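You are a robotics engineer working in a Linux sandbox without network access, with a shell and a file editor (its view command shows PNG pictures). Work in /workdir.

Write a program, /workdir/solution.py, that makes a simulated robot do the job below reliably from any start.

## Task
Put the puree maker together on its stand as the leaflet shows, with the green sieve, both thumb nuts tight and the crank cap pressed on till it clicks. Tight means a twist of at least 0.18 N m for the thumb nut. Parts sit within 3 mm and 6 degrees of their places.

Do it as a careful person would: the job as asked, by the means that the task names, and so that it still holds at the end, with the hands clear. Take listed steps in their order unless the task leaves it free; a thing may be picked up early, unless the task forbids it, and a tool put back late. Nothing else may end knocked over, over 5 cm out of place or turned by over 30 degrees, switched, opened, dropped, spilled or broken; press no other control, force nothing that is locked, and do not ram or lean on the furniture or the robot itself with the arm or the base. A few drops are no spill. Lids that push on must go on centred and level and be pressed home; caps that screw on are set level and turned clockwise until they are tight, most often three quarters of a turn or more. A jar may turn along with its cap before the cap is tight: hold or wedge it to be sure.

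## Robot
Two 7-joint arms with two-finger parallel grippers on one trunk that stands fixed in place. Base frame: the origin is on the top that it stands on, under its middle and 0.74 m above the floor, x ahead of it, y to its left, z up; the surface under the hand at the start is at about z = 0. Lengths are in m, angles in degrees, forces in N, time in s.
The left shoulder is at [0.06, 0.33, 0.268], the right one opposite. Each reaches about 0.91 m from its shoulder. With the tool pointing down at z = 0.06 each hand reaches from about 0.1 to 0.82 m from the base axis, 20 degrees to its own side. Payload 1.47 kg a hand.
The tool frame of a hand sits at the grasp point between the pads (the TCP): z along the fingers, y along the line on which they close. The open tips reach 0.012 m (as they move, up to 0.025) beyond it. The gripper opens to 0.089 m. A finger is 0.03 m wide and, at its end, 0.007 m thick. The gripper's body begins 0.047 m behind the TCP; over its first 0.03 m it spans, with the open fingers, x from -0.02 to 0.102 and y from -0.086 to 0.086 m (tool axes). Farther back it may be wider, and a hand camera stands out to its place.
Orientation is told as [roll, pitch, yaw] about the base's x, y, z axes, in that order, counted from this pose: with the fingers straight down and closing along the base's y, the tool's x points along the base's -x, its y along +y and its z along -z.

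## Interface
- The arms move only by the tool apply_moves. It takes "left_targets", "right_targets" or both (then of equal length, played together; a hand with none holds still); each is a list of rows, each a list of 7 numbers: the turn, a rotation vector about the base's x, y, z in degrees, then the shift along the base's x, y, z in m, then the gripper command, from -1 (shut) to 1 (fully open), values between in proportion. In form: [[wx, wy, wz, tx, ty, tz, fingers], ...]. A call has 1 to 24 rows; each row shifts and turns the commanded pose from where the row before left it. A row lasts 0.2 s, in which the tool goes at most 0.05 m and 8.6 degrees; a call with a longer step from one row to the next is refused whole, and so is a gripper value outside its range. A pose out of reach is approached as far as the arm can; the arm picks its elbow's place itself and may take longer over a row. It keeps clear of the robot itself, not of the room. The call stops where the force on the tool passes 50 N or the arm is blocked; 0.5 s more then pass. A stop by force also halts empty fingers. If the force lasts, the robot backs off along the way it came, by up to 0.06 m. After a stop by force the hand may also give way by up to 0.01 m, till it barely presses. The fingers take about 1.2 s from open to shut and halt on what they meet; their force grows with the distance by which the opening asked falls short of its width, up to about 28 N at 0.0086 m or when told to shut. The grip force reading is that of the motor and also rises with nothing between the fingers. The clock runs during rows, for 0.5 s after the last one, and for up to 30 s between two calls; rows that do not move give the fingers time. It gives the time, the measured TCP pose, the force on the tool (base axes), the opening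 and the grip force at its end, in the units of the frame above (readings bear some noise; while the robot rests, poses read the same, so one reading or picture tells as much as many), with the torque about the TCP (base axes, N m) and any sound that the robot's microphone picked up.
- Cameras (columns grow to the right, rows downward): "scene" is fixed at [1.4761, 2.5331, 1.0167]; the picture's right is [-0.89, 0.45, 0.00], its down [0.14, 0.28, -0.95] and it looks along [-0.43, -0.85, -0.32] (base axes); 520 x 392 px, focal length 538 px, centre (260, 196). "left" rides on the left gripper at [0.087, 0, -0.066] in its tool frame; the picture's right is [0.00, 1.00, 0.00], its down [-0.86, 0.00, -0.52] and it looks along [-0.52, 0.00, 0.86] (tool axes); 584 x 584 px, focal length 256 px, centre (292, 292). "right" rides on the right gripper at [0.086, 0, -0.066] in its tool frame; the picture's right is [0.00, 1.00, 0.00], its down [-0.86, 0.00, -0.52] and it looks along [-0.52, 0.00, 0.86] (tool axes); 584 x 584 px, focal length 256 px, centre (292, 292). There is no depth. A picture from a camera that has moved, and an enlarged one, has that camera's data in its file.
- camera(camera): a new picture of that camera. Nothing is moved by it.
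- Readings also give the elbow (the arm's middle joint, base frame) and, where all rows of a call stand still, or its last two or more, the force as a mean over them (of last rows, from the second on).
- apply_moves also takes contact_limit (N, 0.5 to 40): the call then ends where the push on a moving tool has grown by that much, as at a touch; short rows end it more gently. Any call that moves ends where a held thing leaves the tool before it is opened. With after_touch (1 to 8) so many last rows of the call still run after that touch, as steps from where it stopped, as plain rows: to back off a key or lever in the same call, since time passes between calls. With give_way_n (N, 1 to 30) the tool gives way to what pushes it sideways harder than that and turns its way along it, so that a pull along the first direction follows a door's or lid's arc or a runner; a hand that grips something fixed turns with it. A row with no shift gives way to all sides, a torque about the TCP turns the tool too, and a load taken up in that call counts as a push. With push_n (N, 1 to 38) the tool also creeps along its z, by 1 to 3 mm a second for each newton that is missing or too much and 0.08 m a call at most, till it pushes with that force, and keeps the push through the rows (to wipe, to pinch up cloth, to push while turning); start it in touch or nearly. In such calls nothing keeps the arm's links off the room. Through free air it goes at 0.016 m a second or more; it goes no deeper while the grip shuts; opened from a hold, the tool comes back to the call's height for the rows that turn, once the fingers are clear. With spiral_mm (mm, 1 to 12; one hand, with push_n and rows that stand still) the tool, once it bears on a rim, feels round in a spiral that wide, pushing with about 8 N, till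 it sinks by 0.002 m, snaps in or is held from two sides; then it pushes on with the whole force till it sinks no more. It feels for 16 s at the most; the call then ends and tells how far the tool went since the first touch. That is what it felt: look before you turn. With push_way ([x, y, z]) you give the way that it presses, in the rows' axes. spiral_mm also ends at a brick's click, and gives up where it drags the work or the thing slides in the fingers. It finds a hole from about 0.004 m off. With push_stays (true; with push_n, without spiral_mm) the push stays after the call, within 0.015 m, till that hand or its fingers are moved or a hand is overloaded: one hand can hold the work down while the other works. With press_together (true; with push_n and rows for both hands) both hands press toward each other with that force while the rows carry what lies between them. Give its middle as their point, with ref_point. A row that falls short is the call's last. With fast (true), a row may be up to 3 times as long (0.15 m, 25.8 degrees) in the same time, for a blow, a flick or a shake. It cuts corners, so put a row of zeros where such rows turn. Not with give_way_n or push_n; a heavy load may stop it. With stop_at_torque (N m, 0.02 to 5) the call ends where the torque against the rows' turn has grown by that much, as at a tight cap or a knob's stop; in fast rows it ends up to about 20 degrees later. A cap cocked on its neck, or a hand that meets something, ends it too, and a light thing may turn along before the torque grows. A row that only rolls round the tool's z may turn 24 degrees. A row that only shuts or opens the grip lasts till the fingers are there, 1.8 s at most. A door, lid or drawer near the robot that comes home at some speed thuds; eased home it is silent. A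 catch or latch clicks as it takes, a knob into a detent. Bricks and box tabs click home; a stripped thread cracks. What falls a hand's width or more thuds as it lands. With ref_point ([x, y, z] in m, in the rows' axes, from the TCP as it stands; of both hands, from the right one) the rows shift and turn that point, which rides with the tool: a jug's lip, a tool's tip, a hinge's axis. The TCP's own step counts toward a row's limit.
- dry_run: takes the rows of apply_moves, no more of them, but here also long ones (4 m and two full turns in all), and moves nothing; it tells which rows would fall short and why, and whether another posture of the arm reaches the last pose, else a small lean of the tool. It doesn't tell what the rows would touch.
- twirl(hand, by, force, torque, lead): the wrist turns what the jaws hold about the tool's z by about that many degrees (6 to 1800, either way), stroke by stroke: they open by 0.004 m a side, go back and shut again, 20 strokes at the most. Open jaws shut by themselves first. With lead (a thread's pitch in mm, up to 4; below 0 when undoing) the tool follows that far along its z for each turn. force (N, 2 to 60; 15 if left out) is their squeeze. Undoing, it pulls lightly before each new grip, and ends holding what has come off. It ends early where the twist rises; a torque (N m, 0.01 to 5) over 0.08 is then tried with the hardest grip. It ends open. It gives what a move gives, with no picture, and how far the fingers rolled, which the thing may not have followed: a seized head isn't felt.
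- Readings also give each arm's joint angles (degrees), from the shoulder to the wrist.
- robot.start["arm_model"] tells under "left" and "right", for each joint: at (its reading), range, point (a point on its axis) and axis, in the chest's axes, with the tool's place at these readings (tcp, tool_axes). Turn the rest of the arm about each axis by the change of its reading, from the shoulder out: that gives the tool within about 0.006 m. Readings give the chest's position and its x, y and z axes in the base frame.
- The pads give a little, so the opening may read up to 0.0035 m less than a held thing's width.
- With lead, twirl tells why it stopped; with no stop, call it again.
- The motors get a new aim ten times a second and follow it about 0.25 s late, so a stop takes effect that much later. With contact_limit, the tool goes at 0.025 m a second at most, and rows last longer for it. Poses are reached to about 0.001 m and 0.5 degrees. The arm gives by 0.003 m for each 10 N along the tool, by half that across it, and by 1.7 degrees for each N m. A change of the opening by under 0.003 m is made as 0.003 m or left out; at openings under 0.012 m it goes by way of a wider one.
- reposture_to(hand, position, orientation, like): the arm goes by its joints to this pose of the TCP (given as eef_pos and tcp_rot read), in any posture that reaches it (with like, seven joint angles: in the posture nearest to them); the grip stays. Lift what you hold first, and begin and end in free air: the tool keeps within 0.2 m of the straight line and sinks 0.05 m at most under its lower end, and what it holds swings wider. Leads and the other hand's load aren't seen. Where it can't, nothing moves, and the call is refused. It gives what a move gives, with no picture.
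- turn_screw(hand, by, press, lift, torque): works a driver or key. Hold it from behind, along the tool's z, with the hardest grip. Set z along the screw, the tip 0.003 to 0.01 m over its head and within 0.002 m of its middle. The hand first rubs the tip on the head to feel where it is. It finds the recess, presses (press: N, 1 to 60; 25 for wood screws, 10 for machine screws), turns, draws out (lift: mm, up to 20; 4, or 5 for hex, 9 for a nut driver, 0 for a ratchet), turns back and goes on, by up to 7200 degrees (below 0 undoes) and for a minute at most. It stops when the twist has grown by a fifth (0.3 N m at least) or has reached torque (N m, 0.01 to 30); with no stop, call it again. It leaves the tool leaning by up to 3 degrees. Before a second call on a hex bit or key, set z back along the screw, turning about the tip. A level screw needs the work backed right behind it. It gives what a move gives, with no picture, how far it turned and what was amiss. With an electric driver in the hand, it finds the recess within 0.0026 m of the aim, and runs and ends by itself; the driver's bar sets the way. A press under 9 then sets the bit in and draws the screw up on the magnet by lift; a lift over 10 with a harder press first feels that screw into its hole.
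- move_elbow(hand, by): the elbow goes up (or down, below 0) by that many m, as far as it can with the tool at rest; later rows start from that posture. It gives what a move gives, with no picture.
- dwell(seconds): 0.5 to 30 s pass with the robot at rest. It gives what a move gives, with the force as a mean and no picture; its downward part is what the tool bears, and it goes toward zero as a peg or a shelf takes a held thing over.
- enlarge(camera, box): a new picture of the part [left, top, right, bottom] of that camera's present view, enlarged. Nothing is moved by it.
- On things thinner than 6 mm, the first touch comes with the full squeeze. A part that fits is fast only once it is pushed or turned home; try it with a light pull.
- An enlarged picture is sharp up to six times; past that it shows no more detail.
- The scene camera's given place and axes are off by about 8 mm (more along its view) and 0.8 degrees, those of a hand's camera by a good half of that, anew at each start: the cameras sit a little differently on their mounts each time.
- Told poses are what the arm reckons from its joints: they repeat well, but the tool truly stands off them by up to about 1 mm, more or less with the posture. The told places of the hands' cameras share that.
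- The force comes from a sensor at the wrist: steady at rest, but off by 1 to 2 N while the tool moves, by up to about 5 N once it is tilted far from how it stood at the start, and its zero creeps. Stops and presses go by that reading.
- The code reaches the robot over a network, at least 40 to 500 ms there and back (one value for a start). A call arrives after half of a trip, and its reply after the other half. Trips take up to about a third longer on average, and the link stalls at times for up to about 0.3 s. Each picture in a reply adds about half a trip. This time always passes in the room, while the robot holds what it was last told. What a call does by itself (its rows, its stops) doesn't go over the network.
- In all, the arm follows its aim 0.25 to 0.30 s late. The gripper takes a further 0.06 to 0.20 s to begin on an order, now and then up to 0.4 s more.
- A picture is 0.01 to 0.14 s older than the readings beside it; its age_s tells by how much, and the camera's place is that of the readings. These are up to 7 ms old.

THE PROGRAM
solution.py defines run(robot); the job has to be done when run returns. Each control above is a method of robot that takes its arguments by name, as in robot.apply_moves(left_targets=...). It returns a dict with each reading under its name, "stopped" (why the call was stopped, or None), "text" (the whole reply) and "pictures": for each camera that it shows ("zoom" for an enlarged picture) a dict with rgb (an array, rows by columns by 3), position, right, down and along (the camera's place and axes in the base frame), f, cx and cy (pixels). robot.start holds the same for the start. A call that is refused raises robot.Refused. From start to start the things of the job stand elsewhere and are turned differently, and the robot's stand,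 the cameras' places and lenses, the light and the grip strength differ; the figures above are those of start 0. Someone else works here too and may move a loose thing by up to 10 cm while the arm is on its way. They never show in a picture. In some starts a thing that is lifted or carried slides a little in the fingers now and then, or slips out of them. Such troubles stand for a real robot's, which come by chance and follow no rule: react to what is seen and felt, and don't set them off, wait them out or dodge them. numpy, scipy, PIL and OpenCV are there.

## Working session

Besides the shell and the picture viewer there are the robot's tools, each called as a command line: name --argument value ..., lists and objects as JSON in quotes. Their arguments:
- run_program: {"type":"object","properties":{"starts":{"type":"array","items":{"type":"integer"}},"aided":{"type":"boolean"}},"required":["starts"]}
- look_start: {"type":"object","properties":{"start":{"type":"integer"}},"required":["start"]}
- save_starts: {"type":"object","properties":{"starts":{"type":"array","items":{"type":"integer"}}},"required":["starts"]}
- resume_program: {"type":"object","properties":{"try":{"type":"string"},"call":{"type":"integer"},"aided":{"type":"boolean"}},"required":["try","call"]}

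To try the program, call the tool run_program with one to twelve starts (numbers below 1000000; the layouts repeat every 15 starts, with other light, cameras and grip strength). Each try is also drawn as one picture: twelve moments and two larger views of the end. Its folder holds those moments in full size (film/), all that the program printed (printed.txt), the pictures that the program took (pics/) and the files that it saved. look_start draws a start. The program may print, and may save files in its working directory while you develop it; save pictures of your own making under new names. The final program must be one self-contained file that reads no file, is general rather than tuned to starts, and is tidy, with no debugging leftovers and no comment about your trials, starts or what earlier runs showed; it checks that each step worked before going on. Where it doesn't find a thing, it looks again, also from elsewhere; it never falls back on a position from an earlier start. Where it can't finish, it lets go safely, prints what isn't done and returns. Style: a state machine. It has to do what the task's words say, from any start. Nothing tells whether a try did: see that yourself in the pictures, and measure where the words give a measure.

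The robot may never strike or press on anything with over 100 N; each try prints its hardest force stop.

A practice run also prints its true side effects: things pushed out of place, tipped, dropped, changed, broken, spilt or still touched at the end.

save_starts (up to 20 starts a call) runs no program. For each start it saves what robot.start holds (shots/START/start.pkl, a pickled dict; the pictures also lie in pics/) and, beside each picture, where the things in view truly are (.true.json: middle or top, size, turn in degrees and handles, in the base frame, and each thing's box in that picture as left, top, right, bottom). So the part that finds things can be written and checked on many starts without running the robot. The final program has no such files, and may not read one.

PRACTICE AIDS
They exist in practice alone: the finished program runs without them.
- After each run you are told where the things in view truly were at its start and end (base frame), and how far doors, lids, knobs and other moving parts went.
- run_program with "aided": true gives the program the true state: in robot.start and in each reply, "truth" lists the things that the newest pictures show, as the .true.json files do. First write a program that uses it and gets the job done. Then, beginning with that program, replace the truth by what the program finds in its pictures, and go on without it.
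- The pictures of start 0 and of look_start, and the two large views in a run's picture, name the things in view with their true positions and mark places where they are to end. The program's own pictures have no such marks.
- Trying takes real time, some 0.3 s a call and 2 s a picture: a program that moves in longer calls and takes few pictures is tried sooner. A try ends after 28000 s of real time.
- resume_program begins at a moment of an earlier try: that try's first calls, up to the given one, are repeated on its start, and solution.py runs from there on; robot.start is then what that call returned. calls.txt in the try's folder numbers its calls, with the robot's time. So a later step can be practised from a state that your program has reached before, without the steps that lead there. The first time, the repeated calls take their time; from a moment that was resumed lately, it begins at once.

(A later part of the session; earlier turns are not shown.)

```bash
cd /workdir && ls && wc -l src/*.py
```

```text
build.py
c1.py
c2.py
core.py
dev.py
dims.py
dl.py
dl.sh
ed.py
g1.py
g2.py
g3.py
g4.py
kin.py
kin2.py
lg.sh
lib0.py
log.txt
mont.py
o1.py
o10.py
o11.py
o12.py
o13.py
o14.py
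o15.py
o16.py
o17.py
o18.py
o19.py
o2.py
o20.py
o21.py
o22.py
o23.py
o24.py
o3.py
o4.py
o5.py
o6.py
o7.py
o8.py
o9.py
off.py
pics
runs
rv.py
shots
show_truth.py
sm.py
solution.py
src
start0
t_dev.py
t_drop.py
t_probe.py
t_slip.py
t_survey.py
tmp
v1.py
v2.py
   97 src/a_base.py
   92 src/b_kin.py
  189 src/c_shape.py
  201 src/d_view.py
  160 src/e_scene.py
  129 src/f_hand.py
  303 src/g_plan.py
  436 src/h_job.py
 1607 total
```

```bash
cd /workdir && cat src/h_job.py
```

```text
# ---------------------------------------------------------------- the job

IN_HAND = (0.0007, 0.0005, 0.0004, 0.006, 0.012, 0.008, 0.03)
SLID = (0.0008, 0.0005, 0.0015, 0.008, 0.03, 0.01, 0.03)
ON_STAND = (0.002, 0.002, 0.001, 0.01, 0.01, 0.05)
FINE = (0.004, 0.002, 0.001, 0.0005)
LOOKOUTS = list(product((0.2, 0.45), (-0.45, -0.15, 0.15, 0.45), (0, 180)))
NUT_TORQUE, THREAD_PITCH_MM, CAP_FORCE = 0.27, 1.25, 30
MOST_TRIES = 24


class Trouble(Exception):
    """A step cannot be finished."""


class Job:
    """The state machine: each state is a method that returns the next one, or None at the end."""

    def __init__(self, robot):
        self.robot, self.hands = robot, []
        self.hands += [Hand(robot, side, self.hands) for side in SIDES]
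        self.scene = Scene([hand.arm.shoulder[:2] for hand in self.hands])
        self.todo = list(STEPS)
        self.hand = self.hands[1]
        self.views, self.plan, self.held = [], None, None
        self.tries = self.doubts = 0

    def run(self):
        state = self.survey
        try:
            while state:
                state = state()
        except (Trouble, self.robot.Refused) as trouble:
            print(trouble)
            if self.held:
                self.let_go()
        self.park(self.hand)
        missing = [step.name for step in self.todo if step.yaws]
        print("Not done: " + ", ".join(missing) + "." if missing else "The puree maker is assembled.")

    @property
    def step(self):
        return self.todo[0]

    @property
    def thing(self):
        return self.scene[self.step.name]

    def count_try(self, what):
        self.tries += 1
        if self.tries > MOST_TRIES:
            raise Trouble(f"Too many tries at the {what}.")

    # Getting about

    def rise(self, hand):
        """Bring a hand high above the table, sideways too if the other arm is in the way."""
        if hand.pose.p[2] < ALOFT - 0.01:
            shifts = np.concatenate([[0 * UP], *(disc(radius, 0.0, sides=8) for radius in (0.05, 0.1))])
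            goals = [aloft(hand, hand.pose).shifted(shift) for shift in shifts]
            hand.move(next(filter(hand.can_follow, goals), goals[0]))

    def park(self, hand):
        self.rise(hand)
        return hand.reposture(PARKED[hand.side])

    def travel(self, hand, q):
        """Bring a hand to a posture high above the table, with the other one out of the way."""
        if self.hand is not hand:
            self.park(self.hand)
        self.hand = hand
        self.rise(hand)
        return hand.reposture(q) or self.park(hand) and hand.reposture(q)

    def lookouts(self, near):
        """Views of the table from all over it, those close to a point first."""
        for x, y, yaw in sorted(LOOKOUTS, key=lambda spot: norm(spot[:2] - near[:2])):
            q, _, hand = min(((*posture_for(hand, tool_at((x, y, ALOFT), rad(yaw))), hand) for hand in self.hands),
                             key=lambda choice: choice[1] + (choice[2] is not self.hand))
            if q is not None and self.travel(hand, q):
                yield hand.look()

    def let_go(self):
        """Lower a held part till it bears on something, open the fingers and draw back."""
        if self.held:
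            lowest = (self.hand.pose @ self.held)(self.thing.shape.corners)[:, 2].min()
            self.hand.touch(self.hand.pose.shifted(-(lowest + 0.002) * UP))
        self.open_up()

    def open_up(self):
        self.held = None
        self.hand.set_opening(self.plan.grasp.opening)
        self.hand.move(backed(self.hand.pose, BACK_OFF))

    # Measuring

    @property
    def gripping(self):
        return abs(self.hand.width - self.plan.grasp.width) < 0.003

    def measure(self, guess, *options):
        """The part's pose near a guess and the quality of that fit, from a close look."""
        shape = self.thing.shape
        return locate(shape, [self.hand.look(guess(shape.cloud))], guess, *options)

    def measure_held(self):
        """Find how the part sits in the fingers; it counts as slid only where that fits clearly better."""
        hand, shape = self.hand, self.thing.shape
        view = hand.look((hand.pose @ self.held)(shape.cloud))
        frame, pads = view.camera.inverse() @ hand.pose, Pose((0, 0, 0.015))
        down = unit(-hand.pose.R[2] * (1, 0, 1))

        def attempt(spread, slide, swing, spin):
            def held(x):
                change = nudge(x[:6] + (*(slide * down), 0, swing, 0))
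                return pads @ change @ pads.inverse() @ self.held @ spin @ Pose.level(0, 0, 0, x[6])

            x, quality = fit(shape, [view], lambda x, _: frame @ held(x), spread, FINE)
            return quality - 4 * abs(slide + x[2]) - 0.2 * abs(swing + x[4]), held(x)

        found = [(0.35, self.held)] + [attempt(IN_HAND, 0, 0, spin) for spin in shape.spins]
        if max(score for score, _ in found) < 0.7:
            swings = rad([0, -7, 7, -14, 14] if shape in (BAR, CRANK) else [0])
            starts = product(np.arange(0, 0.016, 0.003), swings, shape.spins)
            found += [(score - 0.12, held) for score, held in (attempt(SLID, *start) for start in starts)]
        score, held = max(found, key=lambda item: item[0])
        note("  held", hand.width, score, (held.p - self.held.p) * 1000, deg(rotvec(held.R @ self.held.R.T)), len(found))
        self.held = held

    # States: getting to know the table

    def survey(self):
        """Look over the table with both hands and find the stand and the leaflet."""
        scene, self.views = self.scene, []
        self.count_try("stand")
        for hand in self.hands:
            hand.grip = 1.0
            hand.move(hand.pose.at_height(0.42))
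        for hand in self.hands:
            views = [hand.look() for way in (60, 5, -50)
                     if self.travel(hand, rad([way * SIDES[hand.side], -55, 0, 133, 0, 71, 0]))]
            hand.balance(views)
            self.views += views
        more = self.lookouts(np.array([0.3, 0]))
        while not scene.find_stand(self.views):
            self.views.append(next(more, None))
            if self.views[-1] is None:
                raise Trouble("The stand and its leaflet were not found.")
        return self.calibrate

    def calibrate(self):
        """Fit each camera's mount, and the stand as that arm sees it, from views all round."""
        scene, stand = self.scene, self.scene.stand
        for hand in self.hands[::-1]:
            out = stand.pose.p - hand.arm.shoulder
            poses = [tool_at(stand.pose.p + z * UP, np.arctan2(out[1], out[0]) + np.pi + rad(way))
                     for way, z in ((-120, 0.34), (-120, 0.3), (-40, 0.21), (40, 0.3), (120, 0.21))]
            q, _ = posture_for(hand, poses[0])
            if q is None or not self.travel(hand, q):
                return self.survey
            views = []
            for pose in poses[1:]:
                hand.move(pose)
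                views.append(hand.look(stand.pose(STAND.cloud), 0.02))
            guess = scene.search(stand, views[:1], [views[0].open_table()], stand.pose.p, 0.03) or stand.pose
            guess = Pose.level(*guess.p[:2], 0, stand.pose.yaw + wrap(guess.yaw - stand.pose.yaw, np.pi))
            x, quality = fit(
                STAND, views, lambda x, view: (view.told @ nudge(x)).inverse() @ guess @ Pose.level(*x[6:8], 0, x[8]),
                [0.004] * 3 + [0.008] * 3 + [0.01, 0.01, 0.03], (0.016, 0.012, 0.008, 0.004, 0.002, 0.001, 0.001))
            note("cal", hand.side, x[:6] * 1000, (guess @ Pose.level(*x[6:8], 0, x[8])).p * 1000, deg(guess.yaw + x[8]), quality)
            if quality < 0.55:
                return self.survey
            hand.mount, hand.stand = nudge(x), guess @ Pose.level(*x[6:8], 0, x[8])
            stand.pose = hand.stand
        scene.update(self.views)
        self.todo[:0], self.tries = early_steps(scene, self.hands), 0
        note("missing", [t.name for t in scene.things if t.pose is None], "early", [s.name for s in self.todo if not s.yaws])
        return self.approach

    def search(self):
        """Look for the part anew, from above where the hand is and then from other places."""
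        self.thing.pose = self.thing.rest = None
        self.rise(self.hand)
        for view in chain([self.hand.look()], self.lookouts(self.hand.pose.p)):
            self.scene.update([view])
            note("  search", self.thing.pose and self.thing.pose.p)
            if self.thing.pose:
                return self.examine
        raise Trouble(f"The {self.step.name} was not found.")

    def examine(self):
        """Look closely from several sides to tell which way up the part lies, or that it is something else."""
        thing, shape = self.thing, self.thing.shape
        self.count_try(thing.name)
        views = [hand.look(thing.cloud, 0.035) for hand, q in viewpoints(thing, self.scene, self.hands)
                 if self.travel(hand, q)]
        if not views:
            raise Trouble(f"The {thing.name} lies out of reach.")
        score, pose, rest = match(shape, shape.rests, views, [view.open_table() for view in views],
                                  thing.middle, 0.025, shape.cell / 2)
        note("  EXAMINE", len(views), score, rest.tip, rest.roll, pose.p, deg(pose.yaw))
        if score < 0.55:
            thing.false_spots.append(thing.cloud)
            return self.search
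        thing.pose, thing.rest = pose, rest
        if not rest.tip:
            refined, quality = locate(shape, views, pose)
            thing.pose = refined if quality > 0.4 else pose
        return self.approach

    # States: fetching a part

    def approach(self):
        """Go to above the part and look whether it and its neighbours still lie as planned for."""
        self.count_try(self.step.name)
        plan = self.thing.pose and Planner(self.step, self.scene, self.hands).best()
        if plan is None:
            return self.search
        self.plan, hand = plan, plan.hand
        if not (hand is self.hand and abs(hand.q - plan.stage).max() < rad(12) or self.travel(hand, plan.stage)):
            return self.shun(plan.pick)
        hand.set_opening(plan.grasp.opening)
        note(self.step.name.upper(), hand.side, "cost", plan.cost, "FALLEN", deg(plan.goal.tilt), deg(plan.pick).round().astype(int), deg(plan.place).round().astype(int)) if self.thing.rest.tip else None
        if self.thing.rest.tip:
            return self.turn_up
        moved = self.scene.update([hand.look()])
        note(self.step.name.upper(), hand.side, "cost", plan.cost, "aside" * plan.aside, int(plan.grasp.cost * 10), deg(plan.pick).round().astype(int), deg(plan.place).round().astype(int), ["MOVED " + t.name for t in moved])
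        return self.approach if moved else self.rehearse

    def shun(self, posture):
        """Try again, if possible in another way."""
        note("  shun", "pick" if posture is self.plan.pick else "place")
        self.plan.hand.shunned.append(posture)
        return self.approach

    def route(self, start, held, lead=()):
        """A way for the held part to above its goal that the arm can follow, and leave again; else None."""
        hand, plan = self.hand, self.plan
        down = plan.goal @ held.inverse()
        end, out = down.shifted((self.entry + 0.012) * UP), backed(down, BACK_OFF)
        paths = carry_paths(plan, start, end, held, self.thing.shape, self.scene.obstacles(but=self.thing))
        return next((path for path in paths if hand.can_follow(*lead, *path, down, out, aloft(hand, out))), None)

    def rehearse(self):
        """Make sure that the arm can go the whole way before it takes the part."""
        plan = self.plan
        tool = self.thing.pose @ plan.grasp.tool
        lead = backed(tool, HOVER), tool, tool.shifted(LIFT * UP)
        if not self.hand.can_follow(*lead, tool.shifted(0.1 * UP)):
            return self.shun(plan.pick)
        return self.grasp if self.route(lead[-1], plan.grasp.tool.inverse(), lead) else self.shun(plan.place)

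    def descend(self, tool):
        """Go down round a part, feeling for anything in the way; True if the hand got there."""
        hand = self.hand
        if any(hand.touch(backed(tool, distance)) for distance in (0.01, 0.0)) or not hand.near(tool, 0.003, 2):
            note("  blocked", tool.inverse()(hand.pose.p) * 1000, deg(rotvec(hand.pose.R @ tool.R.T)), hand.force)
            hand.shunned.append(self.plan.pick)
            return False
        return True

    def turn_up(self):
        """Take a fallen part, turn it high above the table, set it down, and see how it lies then."""
        hand, plan = self.hand, self.plan
        tool, goal = self.thing.pose @ plan.grasp.tool, plan.goal @ plan.grasp.tool
        over, cost = posture_for(hand, aloft(hand, goal).shifted(0.04 * UP), plan.place)
        if cost > 20:
            return self.shun(plan.place)
        if not (hand.can_follow(backed(tool, HOVER), tool, aloft(hand, tool)) and hand.move(backed(tool, HOVER))):
            return self.shun(plan.pick)
        if self.descend(tool):
            hand.set_opening(0)
            note("  TURN", hand.width)
        if self.gripping:
            self.held = plan.grasp.tool.inverse()
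            for q, down in ((over, goal), (plan.stage, tool)):
                if (self.travel(hand, q) and hand.can_follow(down, backed(down, BACK_OFF))
                        and hand.move(down.shifted(0.1 * UP)) and hand.move(down.shifted(LIFT * UP), step=0.02)):
                    break
                hand.shunned.append(plan.place)
        self.let_go()
        return self.search

    def grasp(self):
        """Measure the part from close by, go down round it and close the fingers."""
        hand, thing, plan = self.hand, self.thing, self.plan
        tool = thing.pose @ plan.grasp.tool
        if not hand.move(backed(tool, HOVER)):
            return self.shun(plan.pick)
        pose, quality = self.measure(thing.pose)
        note("  hover", (pose.p - thing.pose.p)[:2] * 1000, deg(wrap(pose.yaw - thing.pose.yaw)), quality)
        if quality < 0.4:
            self.doubts += 1
            return self.shun(plan.pick) if self.doubts % 2 else self.search
        thing.pose, tool = pose, pose @ plan.grasp.tool
        if self.descend(tool):
            found, quality = self.measure(pose, PLANAR, FINE)
            note("  down", (found.p - pose.p)[:2] * 1000, deg(wrap(found.yaw - pose.yaw)), quality)
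            if quality > 0.35 and norm(found.p - pose.p) < 0.004:
                off_centre = tool.R[:, 1] * ((hand.pose.p - tool.p) @ tool.R[:, 1])
                self.held = hand.pose.inverse() @ pose.shifted(off_centre)
                hand.set_opening(0)
                if self.gripping:
                    return self.lift
                note("  missed", hand.width)
        self.open_up()
        return self.approach

    def lift(self):
        """Lift the part and see that it has come along."""
        self.hand.move(self.hand.pose.shifted(LIFT * UP), step=0.02)
        return self.carry if self.gripping else self.lost

    def carry(self):
        """Bring the part to above its goal."""
        hand, plan = self.hand, self.plan
        self.measure_held()
        path = self.route(hand.pose, self.held)
        arrived = path and hand.move(*path, step=0.03)
        note("  carried", arrived, path and (path[0] @ self.held).p[2], deg(hand.q - plan.place).round().astype(int))
        if not self.gripping:
            return self.lost
        return self.seat if arrived else self.put_back

    def put_back(self):
        """Bring the part back to where it lay, to take it anew."""
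        plan = self.plan
        note("  put back")
        if plan.goal is self.thing.pose:
            raise Trouble(f"The {self.step.name} cannot be brought back.")
        plan.hand.shunned.append(plan.place)
        self.plan = replace(plan, goal=self.thing.pose, aside=True, pick=self.hand.q, place=plan.pick)
        return self.carry

    def lost(self):
        """The part has left the fingers: take it anew if it was right above its goal, else look for it."""
        hand, plan = self.hand, self.plan
        print(f"The {self.step.name} slipped out of the fingers.")
        note("  LOST", hand.pose.p, hand.width)
        self.held = None
        hand.set_opening(plan.grasp.opening)
        if plan.aside or norm((hand.pose.p - (plan.goal @ plan.grasp.tool).p)[:2]) > 0.01:
            return self.search
        self.count_try(self.step.name)
        self.thing.pose, plan.pick, self.doubts = plan.goal.shifted(self.step.rest * UP), plan.place, 1
        return self.grasp

    # States: putting it on

    @property
    def entry(self):
        return 0.004 if self.plan.aside else self.step.entry

    def seat(self):
        """Lower the part onto its place, feeling round for the way in where it bears too soon."""
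        hand, plan, step = self.hand, self.plan, self.step
        rest, top = 0 if plan.aside else step.rest, hand.pose
        for _ in range(3):
            self.measure_held()
            tool = plan.goal @ self.held.inverse()
            hand.move(tool.shifted((self.entry + 0.01) * UP), step=0.02)
            hand.touch(tool.shifted((rest - 0.003) * UP))
            note("  touch", (hand.pose.p - tool.p - rest * UP) * 1000, hand.force)
            if not self.gripping:
                return self.lost
            if plan.aside:
                return self.release
            if hand.pose.p[2] - tool.p[2] - rest > 0.002:
                hand.stay(4, push_n=10, spiral_mm=3, push_way=[0, 0, -1])
                hand.touch(hand.pose.at_height(min(hand.pose.p[2], tool.p[2] + rest - 0.003)))
                note("  SPIRAL", (hand.pose.p - tool.p - rest * UP) * 1000, hand.force)
            if hand.pose.p[2] - tool.p[2] - rest < 0.003:
                return {NUT: self.tighten, CAP: self.press}.get(self.thing.shape, self.release)
            hand.move(hand.pose.at_height(tool.p[2] + self.entry), top, step=0.01)
        return self.put_back if self.gripping else self.lost

    def tighten(self):
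        """Run the thumb nut down its stud until the twist is reached."""
        hand = self.hand
        self.held = None
        for _ in range(7):
            hand.call("twirl", hand=hand.side, by=1800, force=15, torque=NUT_TORQUE, lead=THREAD_PITCH_MM)
            note("  twirl", (hand.pose.p - (self.plan.goal @ self.plan.grasp.tool).p) * 1000, deg(hand.q[6]), hand.width, hand.force)
            if "rose to the torque" in (hand.reply["stopped"] or ""):
                return self.release
            if hand.width < 0.015:
                return self.lost
        self.open_up()
        raise Trouble(f"The {self.step.name} does not get tight.")

    def press(self):
        """Press the cap on till it clicks."""
        hand = self.hand
        tool = self.plan.goal @ self.held.inverse()
        hand.stay(12, push_n=CAP_FORCE, push_way=[0, 0, -1])
        note("  press", (hand.pose.p - tool.p) * 1000, hand.force)
        clicked = bool(hand.reply.get("heard"))
        hand.move(hand.pose.shifted(0.0003 * max(hand.force[2], 0) * UP))
        if clicked:
            return self.release
        hand.move(hand.pose.at_height(tool.p[2] + self.entry + 0.012), step=0.01)
        self.count_try(self.step.name)
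        return self.seat if self.gripping else self.lost

    def release(self):
        """Let go, draw back and check that the part sits where it should, from a second side if need be."""
        hand, plan, thing = self.hand, self.plan, self.thing
        self.open_up()
        if plan.aside:
            found, quality = self.measure(plan.goal)
            thing.pose = found if quality > 0.4 else plan.goal
            return self.approach if self.step.yaws else self.next_step
        for spin in rad([0, 70, -70]):
            pose = Pose(hand.pose.p, turn(2, spin) @ (plan.goal @ plan.grasp.tool).R)
            if spin and not (hand.can_follow(pose) and hand.move(pose)):
                continue
            found, quality = self.measure(plan.goal, ON_STAND, FINE)
            note("  check", plan.goal.inverse()(found.p) * 1000, deg(rotvec(plan.goal.R.T @ found.R)), quality)
            if quality > 0.3 and norm(found.p - plan.goal.p) < 0.004:
                thing.pose, thing.mounted = plan.goal, True
                return self.next_step
        print(f"The {self.step.name} does not sit in its place.")
        return self.search

    def next_step(self):
        self.todo.pop(0)
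        self.tries = self.doubts = 0
        for hand in self.hands:
            hand.shunned.clear()
        return self.approach if self.todo else None


def run(robot):
    Job(robot).run()
```

```bash
cd /workdir && cat src/g_plan.py
```

```text
# ---------------------------------------------------------------- planning

ALOFT, HOVER, LIFT, BACK_OFF = 0.36, 0.09, 0.03, 0.06
ROUND = tuple(range(0, 360, 15))
BULK = np.array([[(0.03, -0.016, 0), (0.103, 0.016, -0.053)],
                 [(-0.056, -0.045, 0), (0.0, 0.045, -0.078)],
                 [(-0.05, -0.055, 0), (0.05, 0.055, -0.15)]])


@dataclass
class Grasp:
    """The tool's pose in a part's frame, the width that the fingers read there, and a cost."""
    tool: Pose
    width: float
    cost: float

    @property
    def opening(self):
        return self.width + 0.018


def rim_grasps(radius, z, slope, ways, leans=(0,)):
    """Grasps on a sloping wall, with the fingertips at that radius and height."""
    wall = Pose((radius, 0, z), turn(1, rad(slope)))
    return [Grasp(Pose(R=turn(2, rad(way))) @ wall @ Pose(R=turn(0, rad(lean)))
                  @ tool_at(tip_depth(0.005) * UP, rad(side)), 0.005, abs(lean) / 10)
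            for way in ways for side in (90, -90) for lean in leans]


def pinch_grasps(width, z, yaws, offsets=(0,), leans=(0,)):
    """Grasps from above with the fingertips at height z, leaning about the closing line."""
    return [Grasp(Pose((x, 0, z + 0.015 * abs(np.sin(rad(lean)))), turn(2, rad(yaw)) @ turn(1, rad(lean)))
                  @ tool_at(tip_depth(width) * UP, 0), width, abs(lean) / 10)
            for yaw in yaws for x in offsets for lean in leans]


def fallen_grasps(rest, waist, leans):
    """Grasps that close along the line about which a part has tipped over, the pads just clear of the table."""
    x, z, width = waist
    grip = rest.pose((x, 0, z))
    return [Grasp(rest.pose.inverse() @ Pose(grip, turn(1, lean)) @ tool_at((
        min(0, (grip[2] - 0.0015 - 0.005 * np.cos(lean)) / max(np.sin(lean), 0.01) - 0.015), 0,
        tip_depth(width) - 0.005), yaw), width, 0) for lean, yaw in rad(leans)]


@dataclass
class Step:
    """How one part is taken and where it belongs.

    x, z and yaws (degrees) give its place on the stand.  It can first touch at the height `entry`
    above that place, and slides down by itself to the height `rest`.
    The spare grasps only serve to take it out of a tight spot; a step without yaws does only that.
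    If it has fallen over it is taken by its waist: x, z and width.
    """
    name: str
    x: float
    z: float
    yaws: tuple
    entry: float
    rest: float
    grasps: list
    spare: list
    waist: tuple = None

    def places(self, stand):
        return [stand @ Pose.level(self.x, 0, self.z, yaw) for yaw in rad(self.yaws)]


LEANS = (-24, -13, 13, 24)
ANY_LEAN = (0, *LEANS)
TURNING, SHIFTING = ((30, 180), (60, 0)), ((0, 0), (0, 180))  # Lean and yaw of the grasps on a fallen part.
FLATS = np.arange(16) * 22.5
BETWEEN_EARS, BESIDE_EARS = (75, 90, 105, 255, 270, 285), (45, 60, 120, 135, 225, 240, 300, 315)
STEPS = [
    Step("bowl", 0, 0.012, ROUND, 0.008, 0,
         rim_grasps(0.0458, 0.034, 9, ROUND), rim_grasps(0.0458, 0.034, 9, ROUND, (-18, 18))),
    Step("hopper", 0, 0.0675, (0, 180), 0.032, 0,
         rim_grasps(0.054, 0.0345, 29, BETWEEN_EARS), rim_grasps(0.054, 0.0345, 29, BESIDE_EARS)),
    Step("green sieve", 0, 0.0705, ROUND, 0.014, 0, pinch_grasps(0.013, 0.005, ROUND, leans=ANY_LEAN), []),
    Step("paddle", 0, 0.0735, (0, 120, 240), 0.016, 0,
         pinch_grasps(0.011, 0.036, ROUND, leans=ANY_LEAN), [], (0, 0.058, 0.011)),
    Step("bridge bar", 0, 0.1175, (0, 180), 0.045, 0,
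         pinch_grasps(0.016, 0.0015, (0, 180), (-0.031, 0.031)),
         pinch_grasps(0.016, 0.0015, (0, 180), (-0.031, 0.031), LEANS)
         + pinch_grasps(0.016, 0.0015, (0, 180), (-0.055, 0.055), ANY_LEAN)),
    *(Step(which + " thumb nut", x, 0.1255, ROUND, 0.018, 0.0075,
           pinch_grasps(0.0275, 0.004, FLATS), pinch_grasps(0.0275, 0.004, FLATS, leans=LEANS), (0, 0.009, 0.0275))
      for which, x in zip(("first", "second"), ENDS)),
    Step("crank", 0, 0.1375, (-60,), 0.025, 0,
         pinch_grasps(0.0245, 0.002, (0, 180)),
         pinch_grasps(0.0245, 0.002, (0, 180), leans=LEANS) + pinch_grasps(0.02, 0.018, ROUND, (0.052,), ANY_LEAN),
         (0.052, 0.031, 0.02)),
    Step("crank cap", 0, 0.1495, ROUND, 0.013, 0.005,
         pinch_grasps(0.023, 0.004, ROUND), pinch_grasps(0.023, 0.004, ROUND, leans=LEANS), (0, 0.009, 0.023))]


def clearance(tool, width, points):
    """The least distance from the hand, and all that lies behind it, to points it could touch."""
    boxes = np.concatenate([gripper_boxes(width), BULK])
    boxes[:, 0, 2] = -0.3
    lowest = tool(boxes[0, 1] * (CUBE * (2, 2, 0) - (1, 1, -1)))[:, 2].min()
    points = points[(points[:, 2] > lowest - 0.001) & (norm(points[:, :2] - tool.p[:2]) < 0.25)]
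    if tool.R[2, 2] > -np.cos(rad(27)):  # Leaning so far, it can meet things below their tops.
        points = np.concatenate([points * (1, 1, share) for share in (1, 0.75, 0.5, 0.25)])
    local = tool.inverse()(points)[:, None]
    return norm(np.maximum(0, np.maximum(boxes[:, 0] - local, local - boxes[:, 1]))).min(initial=0.1)


def crowding(tool, width, points):
    """A cost for little room round the hand, infinite where it would not fit."""
    room = clearance(tool, width, points)
    return np.inf if room < 0.003 else 16 * max(0, 1 - room / 0.018) ** 3


def hidden(thing, eye, points):
    """The share of a thing that others, given by points on their tops, hide from an eye."""
    targets = thing.cloud[::len(thing.cloud) // 10, None]
    points = points[(points[:, 2] > 0.03) & (norm(points[:, :2] - thing.middle[:2]) < 0.15)]
    offsets, rays = points - targets, eye - targets
    along = (offsets * rays)[..., :2].sum(2) / norm(rays[..., :2]) ** 2
    nearest = np.minimum(along, offsets[..., 2] / rays[..., 2]).clip(0)
    return np.mean((norm((offsets - nearest[..., None] * rays)[..., :2]) < 0.005).any(1))


def posture_for(hand, pose, like=None):
    """The best joint angles for a pose and their cost; near the given ones, if any."""
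    arm = hand.arm
    q = arm.postures(pose)
    q = q[abs(q[:, 4]) < rad(100)]
    if not len(q):
        return None, np.inf
    elbow, wrist = arm.forward(q)[:2]
    cost = arm.strain(q) + 30 * np.maximum(0, 0.33 - elbow[:, 2])
    limbs = np.r_[np.linspace(elbow, wrist, 6), np.linspace(wrist, pose((0, 0, -0.25)), 3)][..., :2]
    for column, radius in (((0, 0), 0.08), (arm.shoulder[:2] * (1, -1), 0.13)):
        cost += 10 * np.maximum(0, 1 - (norm(limbs - column).min(0) - radius) / 0.05) ** 2
    wrist_line = pose(np.linspace(-0.06, -0.3, 9)[:, None] * UP)
    cost += 10 * ramp(norm(wrist_line - arm.shoulder * (1, -1, 1)).min(), 0.195, 0.17) ** 2
    if like is not None:
        cost += (np.maximum(0, abs(q - like) - rad([15, 60, 15, 70, 30, 60, 20])) ** 2).sum(1) * 4
    return q[cost.argmin()], cost.min()


def aloft(hand, pose):
    """A pose high above the given one, drawn in or out to where the arm is at ease."""
    out = (pose.p - hand.arm.shoulder) * (1, 1, 0)
    return pose.shifted(unit(out) * min(0, 0.6 - norm(out))).at_height(ALOFT)


def backed(tool, distance):
    return tool.shifted(-distance * tool.R[:, 2])


@dataclass
class Plan:
    """A hand, its grasp, the part's goal (aside, or on the stand), and the postures on the way."""
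    cost: float
    hand: Hand
    grasp: Grasp
    goal: Pose
    aside: bool
    pick: np.ndarray
    place: np.ndarray
    stage: np.ndarray = None


class Planner:
    """Finds the best way to bring a part to its place, or else a step nearer to it."""

    def __init__(self, step, scene, hands):
        self.step, self.scene, self.hands, self.thing = step, scene, hands, scene[step.name]
        self.points, self.known = scene.obstacles(but=self.thing), {}

    def best(self):
        """The best plan, or None."""
        if self.thing.rest.tip:
            return self.first_of(self.rightings())
        step = self.step
        direct = [plan for hand in self.hands
                  for plan in self.plans(hand, step.grasps, [(place, 0) for place in step.places(hand.stand)], False)]
        if easy := self.first_of(plan for plan in direct if plan.cost < 7):
            return easy
        spots = [(spot, 5) for spot in self.scene.free_spots(self.thing, 6)]
        return self.first_of(chain(direct, *(self.plans(hand, step.grasps + step.spare, spots) for hand in self.hands)))

    def first_of(self, plans):
        """The cheapest of the plans whose grasp can be reached from high above."""
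        for plan in sorted(plans, key=lambda plan: plan.cost):
            hover = backed(self.thing.pose @ plan.grasp.tool, HOVER)
            stage = aloft(plan.hand, hover)
            plan.stage, cost = posture_for(plan.hand, stage, plan.pick)
            if cost < 20 and all(clearance(hover.toward(stage, share), plan.grasp.opening, self.points) > 0.003
                                 for share in np.linspace(0, 1, 8)):
                return plan
        return None

    def rate(self, hand, part, grasp, rise):
        """The posture for a grasp on the part in some pose, and its cost."""
        tool = part @ grasp.tool
        key = (hand.side, *np.round(tool.p, 3), *np.round(tool.R, 2).ravel())
            room = crowding(tool, grasp.opening, self.points)
            q, cost = posture_for(hand, tool) if room < np.inf else (None, np.inf)
            if q is not None:
                cost += room + posture_for(hand, backed(tool, HOVER).shifted(rise * UP), q)[1] / 2
                cost += sum(5 * ramp(deg(abs(q - other).max()), 40, 10) for other in hand.shunned)
                forearm = hand.arm.limbs(q)[13:-3] if self.thing.rest.tip else ()
                if any(norm(self.points - sphere[:3]).min() < sphere[3] + 0.06 for sphere in forearm):
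                    cost = np.inf
            self.known[key] = q, cost

    def picks(self, hand, grasps):
        for grasp in grasps:
            q, cost = self.rate(hand, self.thing.pose, grasp, 0.08)
            if cost < np.inf:
                eye = backed(self.thing.pose @ grasp.tool, HOVER)(hand.lens.p)
                yield cost + grasp.cost + 12 * hidden(self.thing, eye, self.points), q, grasp

    def plans(self, hand, grasps, goals, aside=True):
        """Plans with the best of the grasps, for goals given with the cost of what is left to do from there."""
        for pick_cost, pick, grasp in sorted(self.picks(hand, grasps), key=lambda item: item[0])[:8 if aside else 40]:
            for goal, cost in goals:
                place, place_cost = self.rate(hand, goal, grasp, 0)
                if cost + place_cost < np.inf:
                    cost += pick_cost + place_cost + 0.15 * abs(place - pick).sum()
                    yield Plan(cost, hand, grasp, goal, aside, pick, place)

    def rightings(self):
        """Plans that turn a fallen part back by a right angle, or lay it where that is easier."""
        rest, waist, spots = self.thing.rest, self.step.waist, self.scene.free_spots(self.thing, 12)
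        rolls = [Pose(R=turn(2, roll)) for roll in rad(FLATS if rest.tip == 180 else [0])]
        for back, leans in ((90, TURNING), (0, SHIFTING)):
            after = self.thing.shape.rest(rest.tip - back, rest.roll)
            then = list(product(self.hands, fallen_grasps(after, waist, TURNING))) if after.tip > 70 else ()
            goals = [spot @ after.pose for spot in spots]
            more = [min((6 + self.rate(hand, goal, grasp, 0.08)[1] for hand, grasp in then), default=0)
                    + 6 * (after.tip == 180) for goal in goals]
            for hand, grasp, roll in product(self.hands, fallen_grasps(rest, waist, leans), rolls):
                yield from self.plans(hand, [replace(grasp, tool=roll @ grasp.tool)], [
                    (goal.shifted((0.015 if back else 0) * UP) @ roll.inverse(), cost) for goal, cost in zip(goals, more)])


def early_steps(scene, hands):
    """Steps that set aside the parts which would be much harder to get at when their turn comes."""
    def cost(step, scene):
        plan = Planner(step, scene, hands).best()
        return plan.cost if plan else 100

    later, steps = copy(scene), []
    later.things = [copy(thing) for thing in scene.things]
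    for step in STEPS:
        aside = replace(step, yaws=())
        if scene[step.name].pose and (delayed := cost(step, later)) > 9 and cost(aside, scene) < delayed - 1.5:
            steps.append(aside)
        later[step.name].pose = step.places(scene.stand.pose)[0]
    return steps


def carry_paths(plan, start, end, held, shape, points):
    """Ways for the tool from above start to above end that keep hand and part clear, low ones first."""
    shares, levels = np.linspace(0, 1, 49), np.arange(LIFT, 0.33, 0.02)
    _, _, swept, frames = plan.hand.arm.forward(plan.pick + shares[:, None] * (plan.place - plan.pick))
    swing = np.unwrap([Pose(R=frame @ frames[0].T).yaw for frame in frames])[-1]
    swing += wrap(Pose(R=end.R @ start.R.T).yaw - swing)
    line = start.p + shares[:, None] * (end.p - start.p)
    bow = swept - swept[0] - shares[:, None] * (swept[-1] - swept[0])
    under = start.p[2] - (start @ held).p[2]
    trees = [cKDTree(points[points[:, 2] > level - 0.02, :2]) for level in levels]

    def least_height(tool):
        margin = min(0.02, *(0.008 + 0.3 * norm((tool.p - other.p)[:2]) for other in (start, end)))
        part = (tool @ held)(shape.cloud)[:, :2]
        return next((z for z, tree in zip(levels + under, trees) if tree.query(part)[0].min() > margin
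                     and clearance(tool.at_height(z), plan.grasp.width, points) > margin), ALOFT)

    ways = []
    for way, turns in product((line + bow, line), (shares, ramp(shares, 0.4, 1), ramp(shares, 0, 0.6))):
        tools = [Pose(p, turn(2, swing * share) @ start.R) for p, share in zip(way, turns)]
        need = np.array([least_height(tool) for tool in tools])
        need[[0, -1]] = np.maximum(need[[0, -1]], (start.p[2], end.p[2]))
        need = np.array([need[max(i - 4, 0):i + 5].max() for i in range(0, len(tools), 4)])
        ways.append((np.minimum(np.maximum.accumulate(need), np.maximum.accumulate(need[::-1])[::-1]), tools[::4]))
    ways.sort(key=lambda way: round(way[0].mean() + way[0].max(), 2))
    for floor, (heights, tools) in product((0, 0.14, 0.24), ways):
        yield [tool.at_height(max(z, floor)) for tool, z in zip(tools, heights)]


def viewpoints(thing, scene, hands):
    """Hands and postures for a slanting look at a thing from up to three sides."""
    points, choices = scene.obstacles(but=thing), []
    for hand, way, spin in product(hands, rad(ROUND[::2]), rad([0, -40, 40])):
        tool = tool_at((*thing.middle[:2] - 0.14 * np.array([np.cos(way), np.sin(way)]), ALOFT), way + spin)
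        q, cost = posture_for(hand, tool)
        if cost < 10:
            choices.append((cost + abs(spin) + 30 * hidden(thing, tool(hand.lens.p), points), way, hand, q))
    chosen = []
    for _, way, hand, q in sorted(choices, key=lambda choice: choice[0]):
        if len(chosen) < 3 and all(abs(wrap(way - other[0])) > rad(80) for other in chosen):
            chosen.append((way, hand, q))
    return sorted(((hand, q) for _, hand, q in chosen), key=lambda choice: choice[0].side)
```

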